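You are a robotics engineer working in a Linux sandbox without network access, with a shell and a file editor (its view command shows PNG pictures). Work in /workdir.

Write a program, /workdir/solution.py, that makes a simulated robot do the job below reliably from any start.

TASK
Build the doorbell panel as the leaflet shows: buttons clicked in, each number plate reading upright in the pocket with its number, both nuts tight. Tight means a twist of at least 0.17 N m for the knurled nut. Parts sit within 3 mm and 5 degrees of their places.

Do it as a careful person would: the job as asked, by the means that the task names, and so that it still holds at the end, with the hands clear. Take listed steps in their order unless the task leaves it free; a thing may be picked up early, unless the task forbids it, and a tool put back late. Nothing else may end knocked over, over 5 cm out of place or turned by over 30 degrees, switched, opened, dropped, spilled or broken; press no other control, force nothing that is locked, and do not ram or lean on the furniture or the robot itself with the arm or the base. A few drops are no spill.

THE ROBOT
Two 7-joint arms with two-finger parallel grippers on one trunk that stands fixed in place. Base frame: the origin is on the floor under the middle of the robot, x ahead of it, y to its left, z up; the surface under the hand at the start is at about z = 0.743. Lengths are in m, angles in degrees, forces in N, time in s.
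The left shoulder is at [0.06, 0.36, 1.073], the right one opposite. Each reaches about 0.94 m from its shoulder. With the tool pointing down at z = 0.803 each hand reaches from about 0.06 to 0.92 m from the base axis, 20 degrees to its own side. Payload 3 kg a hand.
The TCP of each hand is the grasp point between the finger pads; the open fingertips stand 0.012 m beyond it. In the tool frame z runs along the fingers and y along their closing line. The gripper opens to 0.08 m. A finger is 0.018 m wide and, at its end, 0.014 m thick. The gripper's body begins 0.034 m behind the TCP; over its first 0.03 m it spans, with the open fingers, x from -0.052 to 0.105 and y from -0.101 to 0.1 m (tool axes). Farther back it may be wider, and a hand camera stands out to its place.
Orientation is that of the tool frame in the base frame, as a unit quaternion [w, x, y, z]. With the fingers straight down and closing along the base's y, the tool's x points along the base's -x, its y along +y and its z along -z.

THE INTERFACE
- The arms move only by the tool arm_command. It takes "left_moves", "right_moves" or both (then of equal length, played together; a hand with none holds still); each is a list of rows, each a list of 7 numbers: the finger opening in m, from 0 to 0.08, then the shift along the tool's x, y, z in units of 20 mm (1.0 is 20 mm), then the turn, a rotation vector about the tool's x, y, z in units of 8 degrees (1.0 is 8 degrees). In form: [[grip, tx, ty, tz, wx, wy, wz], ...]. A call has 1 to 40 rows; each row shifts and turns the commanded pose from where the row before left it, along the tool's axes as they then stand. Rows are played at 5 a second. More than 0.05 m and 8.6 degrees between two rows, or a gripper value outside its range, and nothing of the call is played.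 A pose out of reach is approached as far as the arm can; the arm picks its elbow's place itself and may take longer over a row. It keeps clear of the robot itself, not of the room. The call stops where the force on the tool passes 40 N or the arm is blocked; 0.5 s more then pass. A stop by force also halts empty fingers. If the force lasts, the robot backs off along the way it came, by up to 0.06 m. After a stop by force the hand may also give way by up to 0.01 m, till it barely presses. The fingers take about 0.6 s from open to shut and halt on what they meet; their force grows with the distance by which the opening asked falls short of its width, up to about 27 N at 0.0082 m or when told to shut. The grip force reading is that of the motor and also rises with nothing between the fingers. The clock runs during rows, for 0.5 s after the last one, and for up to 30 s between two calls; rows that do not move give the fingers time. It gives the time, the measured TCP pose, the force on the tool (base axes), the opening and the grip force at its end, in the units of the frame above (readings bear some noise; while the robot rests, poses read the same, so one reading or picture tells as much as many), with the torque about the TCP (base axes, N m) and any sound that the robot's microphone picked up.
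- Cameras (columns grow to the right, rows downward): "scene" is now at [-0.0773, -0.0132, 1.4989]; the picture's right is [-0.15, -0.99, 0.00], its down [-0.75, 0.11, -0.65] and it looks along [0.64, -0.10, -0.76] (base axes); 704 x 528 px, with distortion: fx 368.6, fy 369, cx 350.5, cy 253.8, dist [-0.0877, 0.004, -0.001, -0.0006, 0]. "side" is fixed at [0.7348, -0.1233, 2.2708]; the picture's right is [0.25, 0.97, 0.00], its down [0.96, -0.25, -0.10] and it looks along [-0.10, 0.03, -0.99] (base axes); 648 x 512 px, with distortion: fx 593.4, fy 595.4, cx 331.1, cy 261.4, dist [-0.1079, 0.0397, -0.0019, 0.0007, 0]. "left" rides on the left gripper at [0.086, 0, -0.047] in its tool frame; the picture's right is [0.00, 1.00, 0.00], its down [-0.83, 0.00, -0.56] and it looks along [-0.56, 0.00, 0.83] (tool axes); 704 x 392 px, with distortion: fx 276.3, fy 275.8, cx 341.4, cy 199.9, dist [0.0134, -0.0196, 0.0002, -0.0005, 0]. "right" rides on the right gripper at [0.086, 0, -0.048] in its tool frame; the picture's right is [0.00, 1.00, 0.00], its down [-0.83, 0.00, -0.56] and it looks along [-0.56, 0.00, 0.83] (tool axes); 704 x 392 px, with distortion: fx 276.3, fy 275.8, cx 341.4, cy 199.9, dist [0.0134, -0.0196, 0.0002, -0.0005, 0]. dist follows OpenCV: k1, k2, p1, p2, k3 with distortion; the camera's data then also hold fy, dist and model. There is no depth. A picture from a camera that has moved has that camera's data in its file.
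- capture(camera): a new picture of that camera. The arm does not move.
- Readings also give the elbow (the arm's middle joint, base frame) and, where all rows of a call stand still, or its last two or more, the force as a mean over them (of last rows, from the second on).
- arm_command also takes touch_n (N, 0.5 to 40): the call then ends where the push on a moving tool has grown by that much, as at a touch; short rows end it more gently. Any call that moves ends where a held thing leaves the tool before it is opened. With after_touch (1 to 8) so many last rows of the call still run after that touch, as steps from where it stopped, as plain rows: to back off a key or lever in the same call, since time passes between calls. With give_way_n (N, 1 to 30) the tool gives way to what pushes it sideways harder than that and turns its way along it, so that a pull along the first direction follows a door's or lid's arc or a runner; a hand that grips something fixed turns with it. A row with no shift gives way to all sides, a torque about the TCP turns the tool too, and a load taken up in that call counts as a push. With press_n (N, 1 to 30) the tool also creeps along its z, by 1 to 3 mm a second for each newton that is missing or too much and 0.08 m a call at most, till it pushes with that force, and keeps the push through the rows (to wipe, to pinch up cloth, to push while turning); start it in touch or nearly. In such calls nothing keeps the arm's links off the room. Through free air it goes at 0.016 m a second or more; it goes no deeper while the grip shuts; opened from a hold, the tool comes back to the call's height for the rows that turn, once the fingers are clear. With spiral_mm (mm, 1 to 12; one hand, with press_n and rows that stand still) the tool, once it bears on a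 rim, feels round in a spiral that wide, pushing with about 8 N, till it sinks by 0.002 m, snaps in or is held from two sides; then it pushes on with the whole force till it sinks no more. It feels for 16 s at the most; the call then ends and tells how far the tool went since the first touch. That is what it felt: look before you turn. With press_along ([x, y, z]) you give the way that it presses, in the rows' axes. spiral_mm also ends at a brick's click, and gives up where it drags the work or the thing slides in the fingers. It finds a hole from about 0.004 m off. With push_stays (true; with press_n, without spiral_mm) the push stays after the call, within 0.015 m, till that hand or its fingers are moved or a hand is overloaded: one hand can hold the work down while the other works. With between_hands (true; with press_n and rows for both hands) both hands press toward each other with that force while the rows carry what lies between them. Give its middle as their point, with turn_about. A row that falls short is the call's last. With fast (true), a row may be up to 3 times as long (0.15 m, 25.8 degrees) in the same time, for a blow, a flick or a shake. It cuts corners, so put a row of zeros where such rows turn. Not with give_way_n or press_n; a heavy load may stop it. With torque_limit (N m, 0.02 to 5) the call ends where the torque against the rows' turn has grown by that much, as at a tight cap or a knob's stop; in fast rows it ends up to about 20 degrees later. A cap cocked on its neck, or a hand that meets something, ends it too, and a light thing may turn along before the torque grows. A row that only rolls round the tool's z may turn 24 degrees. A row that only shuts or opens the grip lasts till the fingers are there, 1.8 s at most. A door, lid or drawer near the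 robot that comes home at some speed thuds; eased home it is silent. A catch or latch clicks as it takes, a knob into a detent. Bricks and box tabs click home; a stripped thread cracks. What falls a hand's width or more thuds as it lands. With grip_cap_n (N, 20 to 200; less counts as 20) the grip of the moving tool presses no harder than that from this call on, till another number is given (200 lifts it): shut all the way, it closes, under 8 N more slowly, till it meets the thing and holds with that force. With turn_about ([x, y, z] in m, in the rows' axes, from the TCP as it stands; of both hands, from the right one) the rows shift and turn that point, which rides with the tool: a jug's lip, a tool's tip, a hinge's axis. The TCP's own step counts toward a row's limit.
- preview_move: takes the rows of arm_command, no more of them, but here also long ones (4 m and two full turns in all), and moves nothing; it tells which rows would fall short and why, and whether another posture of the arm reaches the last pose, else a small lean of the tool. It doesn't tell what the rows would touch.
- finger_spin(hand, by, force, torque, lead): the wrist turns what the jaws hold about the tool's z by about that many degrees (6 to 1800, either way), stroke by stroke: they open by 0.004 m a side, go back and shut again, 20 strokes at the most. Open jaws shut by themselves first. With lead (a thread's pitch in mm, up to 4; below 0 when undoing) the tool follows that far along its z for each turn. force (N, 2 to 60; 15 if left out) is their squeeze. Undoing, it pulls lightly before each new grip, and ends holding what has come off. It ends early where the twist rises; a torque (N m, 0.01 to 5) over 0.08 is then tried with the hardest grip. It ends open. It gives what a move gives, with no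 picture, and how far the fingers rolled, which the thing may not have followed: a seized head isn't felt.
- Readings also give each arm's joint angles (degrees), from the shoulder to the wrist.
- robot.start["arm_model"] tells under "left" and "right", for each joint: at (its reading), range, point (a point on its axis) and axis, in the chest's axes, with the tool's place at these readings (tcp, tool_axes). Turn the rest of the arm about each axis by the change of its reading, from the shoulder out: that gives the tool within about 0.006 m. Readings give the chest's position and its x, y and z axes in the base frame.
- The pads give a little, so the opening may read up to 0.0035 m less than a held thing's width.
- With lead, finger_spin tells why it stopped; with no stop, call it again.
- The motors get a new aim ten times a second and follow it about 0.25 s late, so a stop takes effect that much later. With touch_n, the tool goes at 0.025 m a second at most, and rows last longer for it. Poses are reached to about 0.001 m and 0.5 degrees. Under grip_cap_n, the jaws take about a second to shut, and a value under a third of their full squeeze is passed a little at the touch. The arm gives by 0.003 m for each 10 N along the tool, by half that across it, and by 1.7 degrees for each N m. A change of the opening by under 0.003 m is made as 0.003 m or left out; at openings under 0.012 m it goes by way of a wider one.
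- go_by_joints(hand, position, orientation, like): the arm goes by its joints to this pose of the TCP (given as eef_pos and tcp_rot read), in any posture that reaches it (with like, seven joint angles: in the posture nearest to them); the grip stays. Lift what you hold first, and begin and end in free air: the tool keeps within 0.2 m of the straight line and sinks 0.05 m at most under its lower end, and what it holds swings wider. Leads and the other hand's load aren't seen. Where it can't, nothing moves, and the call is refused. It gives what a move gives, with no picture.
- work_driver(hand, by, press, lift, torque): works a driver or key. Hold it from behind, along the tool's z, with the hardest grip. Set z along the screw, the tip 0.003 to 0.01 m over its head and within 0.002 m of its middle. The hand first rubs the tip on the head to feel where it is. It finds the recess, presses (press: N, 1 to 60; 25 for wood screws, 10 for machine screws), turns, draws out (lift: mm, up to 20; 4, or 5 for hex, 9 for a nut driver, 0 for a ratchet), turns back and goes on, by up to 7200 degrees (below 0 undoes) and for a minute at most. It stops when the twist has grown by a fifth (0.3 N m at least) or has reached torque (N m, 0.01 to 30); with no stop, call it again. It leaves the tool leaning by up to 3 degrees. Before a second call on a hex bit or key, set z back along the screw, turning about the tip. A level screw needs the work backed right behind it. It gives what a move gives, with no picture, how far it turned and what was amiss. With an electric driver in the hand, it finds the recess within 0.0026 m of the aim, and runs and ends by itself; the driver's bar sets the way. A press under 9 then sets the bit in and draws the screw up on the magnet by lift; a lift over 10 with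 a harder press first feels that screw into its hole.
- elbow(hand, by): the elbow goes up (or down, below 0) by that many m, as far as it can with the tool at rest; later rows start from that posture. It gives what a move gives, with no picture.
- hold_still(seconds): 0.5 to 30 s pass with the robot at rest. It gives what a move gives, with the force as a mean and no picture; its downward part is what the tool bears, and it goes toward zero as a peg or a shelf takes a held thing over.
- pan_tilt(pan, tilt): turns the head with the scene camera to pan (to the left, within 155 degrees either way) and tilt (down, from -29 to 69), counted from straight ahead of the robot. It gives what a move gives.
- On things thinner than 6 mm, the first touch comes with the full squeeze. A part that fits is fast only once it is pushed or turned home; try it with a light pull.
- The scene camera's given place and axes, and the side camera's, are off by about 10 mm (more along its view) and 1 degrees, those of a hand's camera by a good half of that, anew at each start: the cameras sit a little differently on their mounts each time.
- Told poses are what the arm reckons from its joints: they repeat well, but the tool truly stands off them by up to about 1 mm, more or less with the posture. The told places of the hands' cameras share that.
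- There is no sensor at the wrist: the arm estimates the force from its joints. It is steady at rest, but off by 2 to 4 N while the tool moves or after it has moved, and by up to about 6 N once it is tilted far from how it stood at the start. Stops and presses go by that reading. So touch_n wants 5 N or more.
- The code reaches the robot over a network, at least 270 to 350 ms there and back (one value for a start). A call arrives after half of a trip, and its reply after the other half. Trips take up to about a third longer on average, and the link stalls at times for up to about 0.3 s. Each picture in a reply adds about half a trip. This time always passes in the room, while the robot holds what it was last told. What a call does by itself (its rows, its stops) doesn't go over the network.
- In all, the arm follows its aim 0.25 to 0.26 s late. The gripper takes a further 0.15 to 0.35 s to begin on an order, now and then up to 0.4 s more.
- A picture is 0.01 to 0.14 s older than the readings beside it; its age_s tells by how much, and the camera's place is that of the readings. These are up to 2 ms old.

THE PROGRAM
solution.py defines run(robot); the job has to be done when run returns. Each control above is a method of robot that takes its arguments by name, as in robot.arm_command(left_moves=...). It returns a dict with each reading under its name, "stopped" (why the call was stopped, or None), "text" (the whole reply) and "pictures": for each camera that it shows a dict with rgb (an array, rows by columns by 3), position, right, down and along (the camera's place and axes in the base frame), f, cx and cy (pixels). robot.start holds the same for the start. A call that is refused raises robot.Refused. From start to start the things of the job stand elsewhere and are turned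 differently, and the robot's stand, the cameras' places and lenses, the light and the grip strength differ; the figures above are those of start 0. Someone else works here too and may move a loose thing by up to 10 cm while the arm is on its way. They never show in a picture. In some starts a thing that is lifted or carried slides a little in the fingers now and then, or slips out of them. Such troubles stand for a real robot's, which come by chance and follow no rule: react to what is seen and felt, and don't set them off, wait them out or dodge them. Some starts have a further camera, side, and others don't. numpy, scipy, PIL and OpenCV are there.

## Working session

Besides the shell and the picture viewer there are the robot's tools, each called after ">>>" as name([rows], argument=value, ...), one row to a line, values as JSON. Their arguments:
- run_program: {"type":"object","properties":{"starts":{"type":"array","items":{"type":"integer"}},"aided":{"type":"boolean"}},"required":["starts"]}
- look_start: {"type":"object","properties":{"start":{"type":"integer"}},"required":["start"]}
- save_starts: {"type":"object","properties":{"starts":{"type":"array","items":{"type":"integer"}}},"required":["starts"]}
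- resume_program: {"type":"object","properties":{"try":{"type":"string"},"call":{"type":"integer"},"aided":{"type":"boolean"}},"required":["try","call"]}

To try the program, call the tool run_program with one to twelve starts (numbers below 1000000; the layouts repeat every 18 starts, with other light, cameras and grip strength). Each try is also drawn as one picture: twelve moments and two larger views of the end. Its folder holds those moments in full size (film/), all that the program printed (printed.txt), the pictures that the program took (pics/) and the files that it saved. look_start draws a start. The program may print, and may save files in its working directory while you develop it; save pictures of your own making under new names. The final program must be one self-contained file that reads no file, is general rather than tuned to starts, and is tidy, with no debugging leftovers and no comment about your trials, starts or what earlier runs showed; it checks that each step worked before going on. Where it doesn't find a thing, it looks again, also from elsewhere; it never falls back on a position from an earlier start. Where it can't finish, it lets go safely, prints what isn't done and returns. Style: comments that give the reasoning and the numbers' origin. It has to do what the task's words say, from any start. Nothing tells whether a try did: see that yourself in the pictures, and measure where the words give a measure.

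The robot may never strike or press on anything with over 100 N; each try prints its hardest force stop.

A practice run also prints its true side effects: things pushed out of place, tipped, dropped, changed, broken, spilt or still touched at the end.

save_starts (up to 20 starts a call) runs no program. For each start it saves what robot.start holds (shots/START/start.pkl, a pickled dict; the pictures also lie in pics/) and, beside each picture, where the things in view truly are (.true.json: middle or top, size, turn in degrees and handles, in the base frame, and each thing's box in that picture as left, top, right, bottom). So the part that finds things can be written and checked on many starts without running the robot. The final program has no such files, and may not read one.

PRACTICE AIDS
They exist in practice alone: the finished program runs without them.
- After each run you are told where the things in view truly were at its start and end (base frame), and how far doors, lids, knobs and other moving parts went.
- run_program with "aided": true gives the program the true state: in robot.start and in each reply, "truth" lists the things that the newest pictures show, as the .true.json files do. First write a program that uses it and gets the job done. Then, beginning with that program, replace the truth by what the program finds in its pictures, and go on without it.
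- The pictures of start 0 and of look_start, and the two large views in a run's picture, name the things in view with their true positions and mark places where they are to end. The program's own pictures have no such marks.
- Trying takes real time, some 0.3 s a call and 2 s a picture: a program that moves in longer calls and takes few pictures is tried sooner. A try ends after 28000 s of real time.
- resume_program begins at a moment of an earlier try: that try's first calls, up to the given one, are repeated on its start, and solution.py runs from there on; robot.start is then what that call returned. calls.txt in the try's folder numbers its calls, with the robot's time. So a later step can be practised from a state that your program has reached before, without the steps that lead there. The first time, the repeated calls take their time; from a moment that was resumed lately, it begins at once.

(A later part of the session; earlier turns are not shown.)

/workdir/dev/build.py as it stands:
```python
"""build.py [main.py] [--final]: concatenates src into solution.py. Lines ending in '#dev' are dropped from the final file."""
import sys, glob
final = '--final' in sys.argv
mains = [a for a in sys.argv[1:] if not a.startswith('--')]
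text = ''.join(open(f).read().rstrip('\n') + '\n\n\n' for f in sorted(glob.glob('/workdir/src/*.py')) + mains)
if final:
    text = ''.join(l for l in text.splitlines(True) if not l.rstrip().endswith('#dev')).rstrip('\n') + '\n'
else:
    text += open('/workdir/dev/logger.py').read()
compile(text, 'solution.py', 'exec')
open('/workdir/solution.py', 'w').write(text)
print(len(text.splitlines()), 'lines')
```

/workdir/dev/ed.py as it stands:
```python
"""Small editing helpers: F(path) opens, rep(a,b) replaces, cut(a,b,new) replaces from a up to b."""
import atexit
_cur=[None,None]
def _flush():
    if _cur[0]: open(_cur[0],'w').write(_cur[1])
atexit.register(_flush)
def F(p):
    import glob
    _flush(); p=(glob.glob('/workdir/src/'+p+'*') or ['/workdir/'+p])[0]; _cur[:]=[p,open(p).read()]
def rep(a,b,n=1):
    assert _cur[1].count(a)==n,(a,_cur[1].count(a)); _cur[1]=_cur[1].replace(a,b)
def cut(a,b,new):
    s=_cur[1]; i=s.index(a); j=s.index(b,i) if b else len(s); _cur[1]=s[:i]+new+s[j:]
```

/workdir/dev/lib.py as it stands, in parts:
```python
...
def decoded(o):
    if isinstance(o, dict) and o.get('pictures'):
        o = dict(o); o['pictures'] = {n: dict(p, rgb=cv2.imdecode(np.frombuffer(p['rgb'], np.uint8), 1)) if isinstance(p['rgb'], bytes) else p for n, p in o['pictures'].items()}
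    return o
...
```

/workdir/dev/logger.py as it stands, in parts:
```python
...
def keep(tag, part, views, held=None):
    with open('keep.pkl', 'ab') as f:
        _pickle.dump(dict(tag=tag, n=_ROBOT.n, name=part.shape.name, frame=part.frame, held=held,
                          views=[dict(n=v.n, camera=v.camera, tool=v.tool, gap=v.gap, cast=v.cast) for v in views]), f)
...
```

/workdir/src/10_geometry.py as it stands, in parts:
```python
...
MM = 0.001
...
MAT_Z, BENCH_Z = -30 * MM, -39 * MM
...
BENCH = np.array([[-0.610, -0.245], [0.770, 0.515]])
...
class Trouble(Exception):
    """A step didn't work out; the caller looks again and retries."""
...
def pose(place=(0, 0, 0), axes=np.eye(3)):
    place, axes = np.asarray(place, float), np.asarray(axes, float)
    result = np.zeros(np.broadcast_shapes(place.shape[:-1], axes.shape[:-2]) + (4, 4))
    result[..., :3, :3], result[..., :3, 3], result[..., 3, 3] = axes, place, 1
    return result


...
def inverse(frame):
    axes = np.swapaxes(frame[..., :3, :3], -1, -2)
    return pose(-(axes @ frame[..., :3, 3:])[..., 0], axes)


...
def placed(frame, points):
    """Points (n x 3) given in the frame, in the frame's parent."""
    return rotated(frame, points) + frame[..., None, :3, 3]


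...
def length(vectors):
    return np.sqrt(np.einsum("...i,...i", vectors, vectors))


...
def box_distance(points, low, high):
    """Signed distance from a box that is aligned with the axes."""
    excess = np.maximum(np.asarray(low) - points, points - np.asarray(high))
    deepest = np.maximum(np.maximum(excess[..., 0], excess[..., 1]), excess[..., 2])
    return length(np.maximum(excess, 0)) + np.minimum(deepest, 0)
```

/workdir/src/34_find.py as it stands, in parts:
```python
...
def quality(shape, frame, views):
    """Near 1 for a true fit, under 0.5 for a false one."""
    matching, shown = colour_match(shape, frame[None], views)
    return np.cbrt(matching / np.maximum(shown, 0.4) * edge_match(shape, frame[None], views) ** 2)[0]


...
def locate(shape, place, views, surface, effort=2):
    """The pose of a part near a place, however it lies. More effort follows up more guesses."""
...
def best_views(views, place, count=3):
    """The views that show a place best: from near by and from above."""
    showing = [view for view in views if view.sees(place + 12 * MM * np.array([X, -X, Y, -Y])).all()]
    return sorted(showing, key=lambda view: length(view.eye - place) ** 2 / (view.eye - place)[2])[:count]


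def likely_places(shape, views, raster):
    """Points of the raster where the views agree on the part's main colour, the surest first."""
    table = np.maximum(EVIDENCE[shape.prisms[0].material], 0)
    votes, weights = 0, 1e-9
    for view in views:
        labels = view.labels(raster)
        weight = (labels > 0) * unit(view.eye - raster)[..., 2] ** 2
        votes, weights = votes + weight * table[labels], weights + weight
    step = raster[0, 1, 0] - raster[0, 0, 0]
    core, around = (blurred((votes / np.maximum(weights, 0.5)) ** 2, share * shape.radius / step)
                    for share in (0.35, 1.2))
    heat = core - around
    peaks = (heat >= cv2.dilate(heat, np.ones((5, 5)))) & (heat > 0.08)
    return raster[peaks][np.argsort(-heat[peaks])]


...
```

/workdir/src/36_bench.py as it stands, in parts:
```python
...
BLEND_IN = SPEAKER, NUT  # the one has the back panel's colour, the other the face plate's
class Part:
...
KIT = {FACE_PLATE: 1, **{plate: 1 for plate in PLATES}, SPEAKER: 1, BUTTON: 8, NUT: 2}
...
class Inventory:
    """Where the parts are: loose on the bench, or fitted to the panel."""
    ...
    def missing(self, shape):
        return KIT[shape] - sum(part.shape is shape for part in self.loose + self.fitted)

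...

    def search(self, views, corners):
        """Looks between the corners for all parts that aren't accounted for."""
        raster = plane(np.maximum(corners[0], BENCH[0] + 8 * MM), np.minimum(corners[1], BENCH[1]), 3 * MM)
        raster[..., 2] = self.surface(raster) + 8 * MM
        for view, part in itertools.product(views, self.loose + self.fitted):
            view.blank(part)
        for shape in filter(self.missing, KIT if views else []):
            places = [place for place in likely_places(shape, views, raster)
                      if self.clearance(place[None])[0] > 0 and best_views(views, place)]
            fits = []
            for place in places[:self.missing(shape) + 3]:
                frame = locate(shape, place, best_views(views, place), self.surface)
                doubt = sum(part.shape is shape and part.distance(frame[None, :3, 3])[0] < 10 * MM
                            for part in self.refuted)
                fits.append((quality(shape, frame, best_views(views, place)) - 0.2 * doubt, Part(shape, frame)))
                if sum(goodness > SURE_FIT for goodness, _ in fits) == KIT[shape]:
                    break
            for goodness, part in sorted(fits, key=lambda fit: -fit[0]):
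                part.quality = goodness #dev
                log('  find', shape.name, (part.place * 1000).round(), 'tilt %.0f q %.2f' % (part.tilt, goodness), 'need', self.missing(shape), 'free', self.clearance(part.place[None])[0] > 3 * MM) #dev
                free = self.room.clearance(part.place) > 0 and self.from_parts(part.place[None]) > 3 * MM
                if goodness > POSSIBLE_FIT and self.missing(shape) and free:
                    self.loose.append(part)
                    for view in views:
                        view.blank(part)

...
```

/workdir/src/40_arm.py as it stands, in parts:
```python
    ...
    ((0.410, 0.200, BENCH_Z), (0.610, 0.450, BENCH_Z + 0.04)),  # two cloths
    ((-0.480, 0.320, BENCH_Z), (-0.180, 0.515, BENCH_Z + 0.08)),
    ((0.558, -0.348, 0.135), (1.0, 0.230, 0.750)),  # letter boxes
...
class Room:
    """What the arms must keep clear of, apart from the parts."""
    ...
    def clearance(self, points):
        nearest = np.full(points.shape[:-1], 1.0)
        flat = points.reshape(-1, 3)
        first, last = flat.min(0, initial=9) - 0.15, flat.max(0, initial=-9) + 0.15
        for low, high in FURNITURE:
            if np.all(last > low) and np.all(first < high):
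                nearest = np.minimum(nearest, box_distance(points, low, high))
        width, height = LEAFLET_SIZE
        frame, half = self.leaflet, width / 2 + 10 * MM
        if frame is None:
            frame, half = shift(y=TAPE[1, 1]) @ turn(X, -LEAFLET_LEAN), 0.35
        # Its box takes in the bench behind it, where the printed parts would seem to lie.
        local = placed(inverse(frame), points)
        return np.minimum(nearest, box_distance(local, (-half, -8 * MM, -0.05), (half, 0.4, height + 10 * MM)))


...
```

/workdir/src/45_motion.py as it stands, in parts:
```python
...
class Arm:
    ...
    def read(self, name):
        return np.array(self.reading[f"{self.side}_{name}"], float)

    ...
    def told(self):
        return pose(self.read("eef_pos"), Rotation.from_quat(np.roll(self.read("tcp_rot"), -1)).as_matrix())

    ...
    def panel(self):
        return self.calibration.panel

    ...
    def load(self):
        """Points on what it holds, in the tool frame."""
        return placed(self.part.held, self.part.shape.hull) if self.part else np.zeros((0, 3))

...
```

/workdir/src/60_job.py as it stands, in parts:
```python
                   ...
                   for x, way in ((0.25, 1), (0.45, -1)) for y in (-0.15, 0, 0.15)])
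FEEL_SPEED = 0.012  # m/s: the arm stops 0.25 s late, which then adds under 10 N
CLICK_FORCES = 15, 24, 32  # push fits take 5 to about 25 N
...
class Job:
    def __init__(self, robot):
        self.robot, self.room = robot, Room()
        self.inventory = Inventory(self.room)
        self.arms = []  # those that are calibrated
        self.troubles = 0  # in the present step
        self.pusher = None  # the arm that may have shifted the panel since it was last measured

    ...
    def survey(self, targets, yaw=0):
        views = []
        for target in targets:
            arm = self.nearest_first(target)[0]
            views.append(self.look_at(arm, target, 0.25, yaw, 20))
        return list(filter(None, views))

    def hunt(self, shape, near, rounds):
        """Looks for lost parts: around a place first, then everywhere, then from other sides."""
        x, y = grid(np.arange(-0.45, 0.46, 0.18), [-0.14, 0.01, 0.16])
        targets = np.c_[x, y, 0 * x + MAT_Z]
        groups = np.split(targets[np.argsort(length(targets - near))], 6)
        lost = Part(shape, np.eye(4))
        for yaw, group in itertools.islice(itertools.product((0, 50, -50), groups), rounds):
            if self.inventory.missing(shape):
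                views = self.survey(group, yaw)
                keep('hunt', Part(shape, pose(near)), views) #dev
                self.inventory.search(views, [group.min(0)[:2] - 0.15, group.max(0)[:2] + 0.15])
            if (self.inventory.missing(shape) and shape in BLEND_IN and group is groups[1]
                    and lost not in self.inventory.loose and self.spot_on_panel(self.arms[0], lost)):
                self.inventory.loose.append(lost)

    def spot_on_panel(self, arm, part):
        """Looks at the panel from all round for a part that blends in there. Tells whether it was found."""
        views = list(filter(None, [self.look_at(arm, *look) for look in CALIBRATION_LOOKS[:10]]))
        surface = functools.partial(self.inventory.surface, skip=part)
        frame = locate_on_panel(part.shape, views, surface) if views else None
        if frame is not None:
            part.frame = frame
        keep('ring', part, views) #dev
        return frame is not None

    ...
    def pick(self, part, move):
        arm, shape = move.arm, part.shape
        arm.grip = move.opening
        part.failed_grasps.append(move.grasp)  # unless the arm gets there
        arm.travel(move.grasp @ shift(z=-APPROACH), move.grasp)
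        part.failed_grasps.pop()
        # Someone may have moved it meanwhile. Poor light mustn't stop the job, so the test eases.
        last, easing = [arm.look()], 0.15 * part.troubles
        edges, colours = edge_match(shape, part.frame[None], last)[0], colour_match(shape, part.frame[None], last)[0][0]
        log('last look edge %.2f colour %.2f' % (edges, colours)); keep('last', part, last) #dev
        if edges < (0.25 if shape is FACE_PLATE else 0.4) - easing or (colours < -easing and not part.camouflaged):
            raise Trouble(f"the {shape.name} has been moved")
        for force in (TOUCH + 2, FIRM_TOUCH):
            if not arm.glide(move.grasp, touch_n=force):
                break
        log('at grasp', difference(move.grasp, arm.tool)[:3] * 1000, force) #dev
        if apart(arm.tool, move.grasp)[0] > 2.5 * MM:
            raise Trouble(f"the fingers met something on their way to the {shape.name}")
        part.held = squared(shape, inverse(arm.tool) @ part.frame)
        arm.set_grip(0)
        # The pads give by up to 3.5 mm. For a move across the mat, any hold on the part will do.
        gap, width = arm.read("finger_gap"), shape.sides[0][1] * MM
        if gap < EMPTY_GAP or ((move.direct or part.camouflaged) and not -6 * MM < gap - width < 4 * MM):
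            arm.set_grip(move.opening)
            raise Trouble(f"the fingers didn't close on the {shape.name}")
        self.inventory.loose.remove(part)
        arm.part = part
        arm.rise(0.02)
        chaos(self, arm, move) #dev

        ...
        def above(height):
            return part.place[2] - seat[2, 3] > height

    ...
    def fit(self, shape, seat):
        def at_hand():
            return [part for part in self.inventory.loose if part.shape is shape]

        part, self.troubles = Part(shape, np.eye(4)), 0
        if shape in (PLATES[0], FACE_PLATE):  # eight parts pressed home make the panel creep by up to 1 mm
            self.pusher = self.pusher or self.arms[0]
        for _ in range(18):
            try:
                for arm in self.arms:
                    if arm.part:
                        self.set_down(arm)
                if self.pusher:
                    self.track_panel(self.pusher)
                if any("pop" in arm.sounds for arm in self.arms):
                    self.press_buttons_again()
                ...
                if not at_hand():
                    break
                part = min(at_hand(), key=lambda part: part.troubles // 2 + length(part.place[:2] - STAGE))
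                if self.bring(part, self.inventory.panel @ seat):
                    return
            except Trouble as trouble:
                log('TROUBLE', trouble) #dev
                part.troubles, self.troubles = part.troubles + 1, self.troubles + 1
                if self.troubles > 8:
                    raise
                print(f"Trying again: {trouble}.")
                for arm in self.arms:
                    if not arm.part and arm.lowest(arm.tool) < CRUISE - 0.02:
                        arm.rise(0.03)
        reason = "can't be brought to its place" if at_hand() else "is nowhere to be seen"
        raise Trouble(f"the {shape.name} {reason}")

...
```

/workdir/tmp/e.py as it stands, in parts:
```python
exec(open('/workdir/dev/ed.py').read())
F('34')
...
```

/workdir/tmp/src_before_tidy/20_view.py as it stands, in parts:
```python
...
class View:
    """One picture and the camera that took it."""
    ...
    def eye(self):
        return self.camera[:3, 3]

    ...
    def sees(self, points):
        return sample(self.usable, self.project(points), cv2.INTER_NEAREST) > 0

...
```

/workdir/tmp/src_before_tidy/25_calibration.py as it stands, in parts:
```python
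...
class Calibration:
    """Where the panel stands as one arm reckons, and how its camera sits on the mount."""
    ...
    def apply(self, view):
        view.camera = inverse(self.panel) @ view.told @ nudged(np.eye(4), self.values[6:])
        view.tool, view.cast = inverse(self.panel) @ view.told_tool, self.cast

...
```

```bash
cd /workdir && cat src/25_calibration.py; grep -n "best_views" src/*.py dev/*.py | cut -c1-170; grep -h "inspect nut" runs/03[0-9]_*/trace.txt | grep -v "tilt 0 q 0.[789]" | cut -c1-75 | awk '{$1="";$2="";print}' | head -90
```

```text
class Sighting:
    """The marks of the panel that one hand picture shows."""

    def __init__(self, view, panel):
        self.view = view
        self.numbers, self.digits = find_digits(view, panel)
        self.rim, self.rim_pixels, self.rim_normals = find_outline(view, panel)

    def misses(self):
        """In pixels, for the camera as the view now has it."""
        digits = self.view.project(DIGITS[self.numbers]) - self.digits
        rim = np.sum((self.view.project(self.rim) - self.rim_pixels) * self.rim_normals, 1)
        return np.r_[digits.ravel(), 0.5 * rim]


class Calibration:
    """Where the panel stands as one arm reckons, and how its camera sits on the mount."""

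    # What each value may be off by: the panel's place and turn (it lies level), and the
    # camera's place and turn (after the robot's description).
    SPREAD = np.r_[[0.05] * 3, np.radians([0.05, 0.05, 10]), [5 * MM, 5 * MM, 10 * MM], np.radians([0.7] * 3)]
    PIXEL_NOISE = 0.4

    def __init__(self, panel):
        self.seed = self.panel = panel
        self.values = np.zeros(len(self.SPREAD))
        self.sightings = []
        self.cast = np.zeros(2)

    def apply(self, view):
        view.camera = inverse(self.panel) @ view.told @ nudged(np.eye(4), self.values[6:])
        view.tool, view.cast = inverse(self.panel) @ view.told_tool, self.cast

    def misses(self, scaled):
        self.values = scaled * self.SPREAD
        self.panel = nudged(self.seed, self.values[:6])
        for sighting in self.sightings:
            self.apply(sighting.view)
        return np.concatenate([scaled] + [each.misses() / self.PIXEL_NOISE for each in self.sightings])

    def solve(self):
        start = self.values / self.SPREAD
        self.misses(start + least_squares(lambda step: self.misses(start + step), 0 * start, loss="soft_l1").x)

    def add(self, view):
        """Takes in one more picture; tells whether it shows the panel."""
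        reach, yaws = (0.2, [0]) if self.sightings else (0.25, np.arange(-9, 9.1, 1.5))
        panel = match_panel(view, np.eye(4), reach, yaws, 2 * MM)[1]
        earlier = self.sightings
        # The second pass finds the marks anew, from where the first one expects them.
        for guess in (panel, np.eye(4)):
            sighting = Sighting(view, guess)
            self.sightings = earlier + [sighting]
            self.solve()
        if len(sighting.numbers) >= 4 and np.median(np.abs(sighting.misses())) < 1:
            self.cast = colour_cast([each.view for each in self.sightings])
            return True
        self.sightings = earlier
        self.solve()
        return False


src/34_find.py:191:def best_views(views, place, count=3):
src/36_bench.py:88:                      if self.clearance(place[None])[0] > 0 and best_views(views, place)]
src/36_bench.py:91:                frame = locate(shape, place, best_views(views, place), self.surface)
src/36_bench.py:94:                fits.append((quality(shape, frame, best_views(views, place)) - 0.2 * doubt, Part(shape, frame)))
dev/t_find.py:15:            lg=legibility(f,best_views(vs,q.place)); f=f@turn(Z,180*(lg<0))
dev/t_find.py:20:            for v in best_views(vs,q.place,2): ims.append(label(crop(v,q.place,q.shape.radius*1.5,150,[(placed(q.frame,q.shape.visible_edges(placed(inver
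  inspect nut 2 [388.1 -25.2 -23.9] tilt 11 q 0.96 [(1.42, 0), (1.
  inspect nut 2 [317.1 32.3 -24. ] tilt 7 q 0.95 [(1.43, 0), (1.0
  inspect nut 2 [335.2 -45.8 -19.3] tilt 33 q 0.71 [(0.97, 43), (
  inspect nut 2 [388. -25.4 -23.6] tilt 11 q 0.95 [(1.39, 0), (1
  inspect nut 3 [387.7 -26.2 -19.3] tilt 168 q 0.68 [(0.9, 43), (
  inspect nut 2 [ 315. -170. -21.4] tilt 0 q 0.54 [(0.46, 43),
  inspect nut 2 [ 427.6 -144.4 -31.1] tilt 180 q 0.43 [(0.71, 18
  inspect nut 3 [ 425. -146.6 -26.8] tilt 90 q 0.57 [(0.81, 90)
  inspect nut 4 [ 425. -146.7 -26.7] tilt 90 q 0.59 [(0.86, 90)
  inspect nut 2 [ 480.2 -181.9 -30.8] tilt 180 q 0.67 [(0.97, 43
  inspect nut 2 [ 419.7 -169.6 -28.1] tilt 48 q 0.42 [(0.56, 6),
  inspect nut 3 [ 418.8 -169.9 -27.3] tilt 57 q 0.53 [(0.74, 57)
  inspect nut 4 [ 418.9 -169.9 -26.9] tilt 56 q 0.56 [(0.79, 55)
  inspect nut 2 [389.3 0.8 -22.9] tilt 6 q 0.77 [(1.16, 0), (1.
  inspect nut 3 [389. -0.2 -22. ] tilt 0 q 0.69 [(1.13, 0), (0.
  inspect nut 2 [419.1 25.8 -30. ] tilt 14 q 0.69 [(0.81, 43), (
  inspect nut 3 [418.7 25.3 -29.2] tilt 16 q 0.70 [(0.86, 175),
  inspect nut 4 [418.7 25.3 -29.2] tilt 16 q 0.73 [(1.04, 0), (0
  inspect nut 2 [258. 284.4 -26.2] tilt 54 q 0.21 [(0.42, 43), (
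  inspect nut 3 [247.2 290.1 -28.3] tilt 43 q 0.32 [(0.78, 43), (
  inspect nut 4 [243.8 292.7 -28.4] tilt 43 q 0.30 [(0.77, 43), (
  inspect nut 2 [ 15.5 -172.4 -18.1] tilt 90 q 0.72 [(1.03, 90)
  inspect nut 3 [ 15.5 -172.5 -18.1] tilt 90 q 0.69 [(0.99, 90)
  inspect nut 4 [ 15.4 -172.4 -18.1] tilt 90 q 0.66 [(0.96, 90)
  inspect nut 2 [ 419.7 -170.6 -28.5] tilt 43 q 0.40 [(0.47, 14)
  inspect nut 3 [ 419.3 -170.5 -29.3] tilt 46 q 0.51 [(0.75, 46)
  inspect nut 4 [ 419.1 -170.6 -28.9] tilt 46 q 0.55 [(0.81, 46)
  inspect nut 2 [-255.9 176. -26.7] tilt 90 q 0.39 [(0.73, 90
  inspect nut 3 [-256. 186.1 -28.3] tilt 43 q 0.42 [(0.85, 43
  inspect nut 4 [-256.8 186.5 -30.8] tilt 0 q 0.41 [(0.86, 0),
  inspect nut 2 [-269.1 255.7 -28.4] tilt 43 q 0.24 [(0.71, 43
  inspect nut 3 [-269.5 257.1 -28.3] tilt 43 q 0.25 [(0.7, 0),
  inspect nut 4 [-268.8 255.2 -28.6] tilt 43 q 0.27 [(0.69, 43
  inspect nut 2 [ 64.5 -101.2 -22. ] tilt 180 q 0.85 [(1.33, 0)
  inspect nut 3 [ 64.6 -101.2 -22.1] tilt 180 q 0.82 [(1.31, 18
  inspect nut 4 [ 64.6 -101.2 -22.1] tilt 180 q 0.81 [(1.21, 0)
  inspect nut 2 [ 127.3 -191.1 -23.8] tilt 32 q 0.62 [(0.75, 90)
  inspect nut 3 [ 127.1 -191.7 -22.1] tilt 180 q 0.78 [(1.03, 0)
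  inspect nut 4 [ 127.1 -191.7 -22. ] tilt 180 q 0.77 [(1.23, 18
  inspect nut 2 [199.6 308.3 -25.8] tilt 99 q 0.11 [(0.09, 90), (
  inspect nut 2 [-139. 242.8 -32.3] tilt 16 q 0.32 [(0.61, 43)
  inspect nut 3 [-141.4 242.1 -28.4] tilt 43 q 0.29 [(0.74, 43)
  inspect nut 4 [-134.8 242.7 -28.3] tilt 43 q 0.26 [(0.72, 0),
  inspect nut 2 [423.8 88.9 -28.5] tilt 43 q 0.35 [(0.58, 43), (
  inspect nut 3 [428.9 87.9 -26.9] tilt 90 q 0.44 [(0.6, 43), (0
  inspect nut 4 [424.1 87.7 -27.2] tilt 90 q 0.52 [(0.77, 90), (
  inspect nut 2 [-229.8 309.8 -28.4] tilt 43 q -0.08 [(-0.04, 4
  inspect nut 2 [-158. 248.3 -26.7] tilt 90 q 0.16 [(0.38, 90)
  inspect nut 3 [-143.6 248.3 -28.4] tilt 43 q 0.26 [(0.7, 90),
  inspect nut 4 [-138.8 244.5 -31.4] tilt 0 q 0.32 [(0.76, 0),
  inspect nut 2 [ 13.6 -152.5 -17.7] tilt 90 q 0.57 [(0.81, 90)
  inspect nut 3 [ 13.6 -152.6 -17.5] tilt 90 q 0.56 [(0.8, 90),
  inspect nut 4 [ 13.8 -152.5 -17.7] tilt 90 q 0.57 [(0.84, 90)
  inspect nut 2 [268. -36.9 -19.3] tilt 43 q 0.52 [(0.88, 43), (
  inspect nut 3 [267.5 -39.5 -19.3] tilt 43 q 0.48 [(0.81, 43), (
  inspect nut 4 [262. -39.1 -22.1] tilt 0 q 0.68 [(0.78, 43), (0
  inspect nut 2 [ 46.3 -173.6 -17.9] tilt 90 q 0.59 [(0.87, 90)
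  inspect nut 3 [ 46.2 -173.7 -18.1] tilt 90 q 0.59 [(0.88, 90)
  inspect nut 4 [ 46.2 -173.6 -18. ] tilt 90 q 0.59 [(0.88, 90)
  inspect nut 2 [ 45.9 -173.5 -17.9] tilt 90 q 0.64 [(0.93, 90)
  inspect nut 3 [ 45.9 -173.5 -17.9] tilt 90 q 0.59 [(0.87, 90)
  inspect nut 4 [ 46. -173.6 -18.2] tilt 90 q 0.60 [(0.88, 90)
  inspect nut 2 [ 214.2 -169.4 -23. ] tilt 14 q 0.92 [(1.2, 43),
  inspect nut 2 [386. 130.9 -28.4] tilt 43 q 0.61 [(0.99, 43), (
  inspect nut 3 [386.6 124.7 -19.9] tilt 32 q 0.57 [(0.88, 32), (
  inspect nut 4 [386.8 125.1 -19.5] tilt 34 q 0.54 [(0.81, 38), (
  inspect nut 2 [384.4 131.1 -28.4] tilt 43 q 0.63 [(1.04, 43), (
  inspect nut 3 [387.1 120. -22.2] tilt 0 q 0.68 [(0.67, 48), (1
  inspect nut 4 [387.1 119.9 -22. ] tilt 1 q 0.72 [(1.12, 1), (0.
  inspect nut 2 [316.6 32.4 -23.1] tilt 8 q 0.95 [(1.09, 43), (1
  inspect nut 2 [333.8 72.6 -22.6] tilt 11 q 0.75 [(0.88, 90), (
  inspect nut 2 [333.4 75.1 -21.6] tilt 32 q 0.79 [(0.95, 43), (
  inspect nut 2 [420.1 25.8 -27.7] tilt 171 q 0.62 [(0.96, 171),
  inspect nut 3 [418.9 25.5 -29.2] tilt 16 q 0.71 [(1.09, 16), (
  inspect nut 4 [418.9 25.5 -29.4] tilt 17 q 0.74 [(0.88, 43), (
  inspect nut 2 [ 419.6 -170.7 -28.4] tilt 43 q 0.41 [(0.66, 43)
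  inspect nut 3 [ 419.4 -170.6 -28.5] tilt 46 q 0.49 [(0.7, 46),
  inspect nut 4 [ 419.3 -170.6 -28.3] tilt 46 q 0.54 [(0.79, 46)
  inspect nut 2 [ 20. -138.6 -19.4] tilt 43 q 0.58 [(0.95, 43)
  inspect nut 3 [ 24.5 -143.3 -20.5] tilt 25 q 0.68 [(0.93, 43)
  inspect nut 4 [ 20.3 -142.5 -19.3] tilt 43 q 0.49 [(0.83, 43)
  inspect nut 2 [ 20.2 -142.9 -22.3] tilt 6 q 0.76 [(0.88, 43),
  inspect nut 3 [ 24.9 -140.4 -19.4] tilt 43 q 0.58 [(0.95, 43)
  inspect nut 4 [ 19.5 -141. -20.7] tilt 18 q 0.67 [(0.79, 43)
  inspect nut 2 [387.5 -25.7 -23.3] tilt 7 q 0.93 [(1.39, 0), (1.
  inspect nut 3 [387.6 -26.2 -21.9] tilt 180 q 0.62 [(1.01, 180),
  inspect nut 2 [387. 120.9 -22.9] tilt 1 q 0.69 [(1.02, 0), (0.
  inspect nut 3 [387. 120.2 -22.2] tilt 1 q 0.69 [(0.85, 15), (1
  inspect nut 4 [387. 120. -21.9] tilt 1 q 0.73 [(0.84, 179), (
  inspect nut 2 [ 0.1 170. -28.5] tilt 43 q 0.34 [(0.55, 43), (
```

```bash
cd /workdir && cat > /tmp/e3.py <<'E'
exec(open('/workdir/dev/ed.py').read())
F('40')
rep('''        # Its box takes in the bench behind it, where the printed parts would seem to lie.
        local = placed(inverse(frame), points)
        return np.minimum(nearest, box_distance(local, (-half, -8 * MM, -0.05), (half, 0.4, height + 10 * MM)))
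''','''        local = placed(inverse(frame), points)
        return np.minimum(nearest, box_distance(local, (-half, -8 * MM, -0.05), (half, 0.2, height + 10 * MM)))
''')
F('34')
cut('def best_views(', 'def likely_places', '')
F('36')
rep('''    def search(self, views, corners):''','''    def best_views(self, views, place):
        """The three views that show a place best: from near by and from above."""
        # Else what is printed on the leaflet would seem to lie on the bench behind it.
        unhidden = self.room.clearance(np.linspace(place, [view.eye for view in views], 30)).min(0) > 0
        showing = [view for view in itertools.compress(views, unhidden)
                   if view.sees(place + 12 * MM * np.array([X, -X, Y, -Y])).all()]
        return sorted(showing, key=lambda view: length(view.eye - place) ** 2 / (view.eye - place)[2])[:3]

    def search(self, views, corners):''')
rep('''            places = [place for place in likely_places(shape, views, raster)
                      if self.clearance(place[None])[0] > 0 and best_views(views, place)]
            fits = []
            for place in places[:self.missing(shape) + 3]:
                frame = locate(shape, place, best_views(views, place), self.surface)
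''','''            places = (place for place in likely_places(shape, views, raster)
                      if self.clearance(place[None])[0] > 0 and self.best_views(views, place))
            fits = []
            for place in itertools.islice(places, self.missing(shape) + 3):
                best = self.best_views(views, place)
                frame = locate(shape, place, best, self.surface)
''')
rep('''quality(shape, frame, best_views(views, place)) - 0.2''','''quality(shape, frame, best) - 0.2''')
E
python3 /tmp/e3.py; cat > dev/t_survey.py <<'E'
"""Repeats the survey's search on the pictures of earlier runs: t_survey.py pattern..."""
exec(open('/workdir/dev/lib.py').read())
FINDS=[]
def log(*a):
    if a[0]=='  find': FINDS.append(a)
for run in sorted(os.path.basename(r) for p in sys.argv[1:] for r in glob.glob('/workdir/runs/'+p+'*')):
    if not os.path.exists(f'/workdir/runs/{run}/state_0.pkl') or not os.path.exists(f'/workdir/runs/{run}/log.pkl'): continue
    S=pickle.load(open(f'/workdir/runs/{run}/state_0.pkl','rb')); f=open(f'/workdir/runs/{run}/log.pkl','rb'); L=[]
    while len(L)<=S['n']:
        e=pickle.load(f)
        if not isinstance(e[2],str): L.append(e)
    first=int([l for l in open(f'/workdir/runs/{run}/trace.txt') if 'calibrated' in l or 'leaflet' in l][-1][1:].split()[0])
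    st=L[0][2]; views=[]
    for n,k,o in L[first+1:]:
        if n=='capture':
            s=k['camera']; a=[a for a in S['arms'] if a['side']==s][0]; c=Calibration(a['seed']); c.values,c.panel,c.cast=a['values'],a['panel'],a['cast']
            v=View(decoded(o)['pictures'][s]); t0=pose(st[s+'_eef_pos'],Rotation.from_quat(np.roll(st[s+'_tcp_rot'],-1)).as_matrix())
            v.told_tool,v.gap=v.told@inverse(inverse(t0)@View(st['pictures'][s]).told),.08; c.apply(v); views.append(v)
    room=Room(); room.leaflet=S['leaflet']; inv=Inventory(room); FINDS.clear(); t=time.time(); inv.search(views,BENCH)
    odd=['%s %s %s need %d'%(a[1],a[2],a[3],a[5]) for a in FINDS if .2<float(a[3].split()[-1])<.55 and a[7]]
    print(run,int(run.split('start')[1])%18,'%.0fs'%(time.time()-t),'before',len(S['loose']),'now',len(inv.loose),[s.name for s in KIT if inv.missing(s)],odd,flush=True)
E
(OMP_NUM_THREADS=1 timeout 560 python3 dev/t_survey.py 038 037 035 > /tmp/s1.txt 2>&1 &) ; OMP_NUM_THREADS=1 timeout 560 python3 dev/t_survey.py 034 033 032 > /tmp/s2.txt 2>&1; sleep 5; cat /tmp/s1.txt /tmp/s2.txt | cut -c1-220
```

```text
035_start230 14 8s before 20 now 20 [] []
035_start232 16 12s before 20 now 20 [] ['nut [ 417. -169.  -29.] tilt 70 q 0.46 need 1']
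035_start233 17 8s before 20 now 20 [] []
035_start236 2 8s before 20 now 20 [] []
035_start238 4 10s before 20 now 20 [] []
035_start240 6 7s before 20 now 20 [] ['nut [424.  88. -28.] tilt 43 q 0.44 need 1']
035_start241 7 9s before 20 now 20 [] []
035_start242 8 8s before 20 now 20 [] []
035_start245 11 8s before 20 now 20 [] []
035_start67 13 12s before 20 now 20 [] []
037_start304 16 11s before 20 now 20 [] ['plate 6 [-498.  443.  -29.] tilt 100 q 0.31 need 0']
037_start309 3 12s before 20 now 20 [] ['nut [ 419. -171.  -28.] tilt 47 q 0.54 need 1']
038_start402 6 7s before 20 now 20 [] []
038_start403 7 9s before 20 now 20 [] ['plate 6 [-486.  440.  -29.] tilt 100 q 0.34 need 0']
038_start404 8 10s before 20 now 20 [] []
038_start405 9 10s before 20 now 20 [] []
038_start406 10 7s before 20 now 20 [] []
038_start407 11 8s before 20 now 20 [] ['plate 6 [-498.  448.  -31.] tilt 180 q 0.49 need 0']
038_start408 12 9s before 20 now 20 [] []
038_start409 13 11s before 20 now 20 [] []
038_start410 14 8s before 20 now 20 [] []
038_start411 15 8s before 20 now 20 [] ['nut [ 94. 173. -28.] tilt 43 q 0.44 need 0']
038_start412 16 13s before 20 now 20 [] ['nut [ 419. -170.  -27.] tilt 54 q 0.50 need 1']
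038_start413 17 9s before 20 now 20 [] []
032_start200 2 10s before 20 now 20 [] []
032_start203 5 7s before 20 now 20 [] []
032_start208 10 8s before 20 now 20 [] []
032_start209 11 7s before 20 now 20 [] []
032_start212 14 9s before 20 now 20 [] []
032_start213 15 8s before 20 now 20 [] []
032_start214 16 12s before 20 now 20 [] ['plate 6 [-502.  440.  -29.] tilt 100 q 0.35 need 0', 'nut [ 419. -170.  -27.] tilt 55 q 0.51 need 1']
032_start215 17 8s before 20 now 20 [] []
032_start216 0 10s before 20 now 20 [] []
032_start217 1 12s before 20 now 20 [] ['nut [-201. -224.  -21.] tilt 123 q 0.26 need 0']
033_start218 2 7s before 20 now 20 [] []
033_start219 3 11s before 20 now 20 [] ['nut [ 422. -170.  -31.] tilt 0 q 0.40 need 1']
033_start220 4 8s before 20 now 20 [] []
033_start221 5 7s before 20 now 20 [] []
033_start222 6 7s before 20 now 20 [] []
033_start223 7 10s before 20 now 20 [] []
033_start224 8 9s before 20 now 20 [] []
033_start225 9 13s before 20 now 20 [] []
034_start208 10 8s before 20 now 20 [] []
034_start220 4 8s before 20 now 20 [] []
034_start226 10 6s before 20 now 20 [] []
034_start227 11 7s before 20 now 20 [] []
034_start228 12 9s before 20 now 20 [] []
034_start229 13 12s before 20 now 20 [] ['plate 6 [-514.  461.  -29.] tilt 100 q 0.38 need 0']
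034_start231 15 9s before 20 now 20 [] []
034_start234 0 9s before 20 now 20 [] []
034_start235 1 9s before 20 now 20 [] []
034_start237 3 11s before 20 now 20 [] ['nut [ 420. -171.  -28.] tilt 43 q 0.54 need 1']
034_start239 5 8s before 20 now 20 [] []
034_start243 9 11s before 20 now 20 [] ['nut [ 223. -229.  -28.] tilt 43 q 0.24 need 0']
```

```bash
cd /workdir && cat > /tmp/e4.py <<'E'
exec(open('/workdir/dev/ed.py').read())
F('40')
rep("((-0.480, 0.320, BENCH_Z)", "((-0.560, 0.320, BENCH_Z)")
F('36')
rep("- 0.2 * doubt", "- 0.1 * doubt")
F('60')
cut('    def hunt(self', '    def spot_on_panel', '''    def hunt(self, shape, near, rounds):
        """Looks for lost parts: around a place first, then everywhere, then from other sides."""
        for _ in range(rounds):
            if not self.inventory.missing(shape):
                return
            due = np.argsort(length(HUNT - near) + 2 * self.visits)[:3]
            views = self.survey(HUNT[due], (0, 50, -50)[self.visits.min() % 3])
            self.visits[due] += 1
            keep('hunt', Part(shape, pose(near)), views) #dev
            self.inventory.search(views, [HUNT[due].min(0)[:2] - 0.15, HUNT[due].max(0)[:2] + 0.15])
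            # What isn't at one of the six nearest places may have fallen on the panel.
            if self.inventory.missing(shape) and shape in BLEND_IN and self.visits.sum() % len(HUNT) == 6:
                lost = Part(shape, np.eye(4))
                if self.spot_on_panel(self.arms[0], lost):
                    self.inventory.loose.append(lost)

''')
rep('''FEEL_SPEED = 0.012''', '''HUNT = np.array([(x, y, MAT_Z) for x in np.arange(-0.45, 0.46, 0.18) for y in (-0.14, 0.01, 0.16)])
FEEL_SPEED = 0.012''')
rep('''        self.pusher = None  # the arm that''', '''        self.visits = np.zeros(len(HUNT), int)  # to each place since the last grasp, so that a hunt gets on
        self.pusher = None  # the arm that''')
rep('''            raise Trouble(f"the {shape.name} has been moved")
''', '''            raise Trouble(f"the {shape.name} has been moved")
        self.visits[:] = 0
''')
rep("for _ in range(18):", "for _ in range(24):")
rep("if self.troubles > 8:", "if self.troubles > 12:")
E
python3 /tmp/e4.py; grep -n "troubles" src/*.py | cut -c1-170
```

```text
src/36_bench.py:12:        self.troubles = self.carries = 0
src/50_plan.py:81:    costs = costs + RANDOM.random(len(costs)) * max(part.troubles - 1, 0)  # so as not to fail the same way again
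src/60_job.py:52:        self.troubles = 0  # in the present step
src/60_job.py:177:        yaw = arm.easy_heading(part.place) + (0, 25, -25)[self.troubles % 3]
src/60_job.py:197:            if part.tilt < 3 and abs(reading) < 0.25 - 0.1 * self.troubles:
src/60_job.py:221:        last, easing = [arm.look()], 0.15 * part.troubles
src/60_job.py:473:        part, self.troubles = Part(shape, np.eye(4)), 0
src/60_job.py:487:                self.hunt(shape, part.place, 18 if not at_hand() else 2 if self.troubles else 0)
src/60_job.py:490:                part = min(at_hand(), key=lambda part: part.troubles // 2 + length(part.place[:2] - STAGE))
src/60_job.py:495:                part.troubles, self.troubles = part.troubles + 1, self.troubles + 1
src/60_job.py:496:                if self.troubles > 12:
```

```bash
cd /workdir && python3 dev/build.py && OMP_NUM_THREADS=1 python3 dev/t_monte.py 1 1
```

```text
2469 lines
1 [-0.05 -0.46] yaw 7 cpu 31   arms 2, setup events 0
```

>>> resume_program(try="038_start412", call=658, aided=true)

```text
start 412: the program ran to its end; ended at 2103 s after 153 calls; force stops 0; side effects: none; picture: runs/040_start412/film.png
truly, at the start (base frame, m): round speaker middle [0.531, -0.142, 0.764], turned -85.0 degrees; number plate middle [0.772, -0.308, 0.762], turned -99.0 degrees; number plate middle [0.647, -0.103, 0.764], turned 103.0 degrees; number plate middle [0.598, -0.298, 0.764], turned 24.0 degrees; number plate middle [0.601, -0.193, 0.764], turned 83.0 degrees; number plate middle [0.677, -0.178, 0.764], turned 125.0 degrees; number plate middle [0.73, -0.245, 0.764], turned 90.0 degrees; number plate middle [0.68, -0.316, 0.762], turned -129.0 degrees; number plate middle [0.8, -0.124, 0.764],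 turned -23.0 degrees; face plate middle [0.541, 0.398, 0.768], turned -85.0 degrees; bell button middle [0.648, 0.544, 0.765], turned 76.0 degrees; bell button middle [0.762, 0.487, 0.765], turned 39.0 degrees; bell button middle [0.717, 0.614, 0.756], turned 46.0 degrees; bell button middle [0.755, 0.58, 0.755], turned 2.0 degrees; bell button middle [0.707, 0.479, 0.765], turned 20.0 degrees; bell button middle [0.637, 0.472, 0.765], turned -101.0 degrees
truly, at the end (base frame, m): number plate middle [0.725, 0.113, 0.788], turned -85.0 degrees; number plate middle [0.69, 0.111, 0.788], turned -85.0 degrees; number plate middle [0.653, 0.107, 0.788], turned -85.0 degrees; number plate middle [0.618, 0.103, 0.788], turned -85.0 degrees; number plate middle [0.734, 0.02, 0.788], turned -85.0 degrees; number plate middle [0.698, 0.018, 0.788], turned -85.0 degrees; number plate middle [0.661, 0.015, 0.788], turned -85.0 degrees; number plate middle [0.626, 0.012, 0.788], turned -85.0 degrees; face plate middle [0.673, 0.1, 0.798], turned -85.0 degrees; bell button middle [0.73, 0.058, 0.789], turned 32.0 degrees; bell button middle [0.614, 0.142, 0.789], turned 2.0 degrees; bell button middle [0.622, 0.049, 0.789], turned -58.0 degrees; bell button middle [0.658, 0.052, 0.789], turned -150.0 degrees; bell button middle [0.65, 0.145, 0.789], turned -9.0 degrees; bell button middle [0.722, 0.151, 0.789], turned -153.0 degrees; bell button middle [0.686, 0.148, 0.789], turned -89.0 degrees
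Trying again: the nut isn't seen where it was.
Trying again: the nut isn't seen where it was.
real 727 cpu 88 sim 2103 calls 153
```

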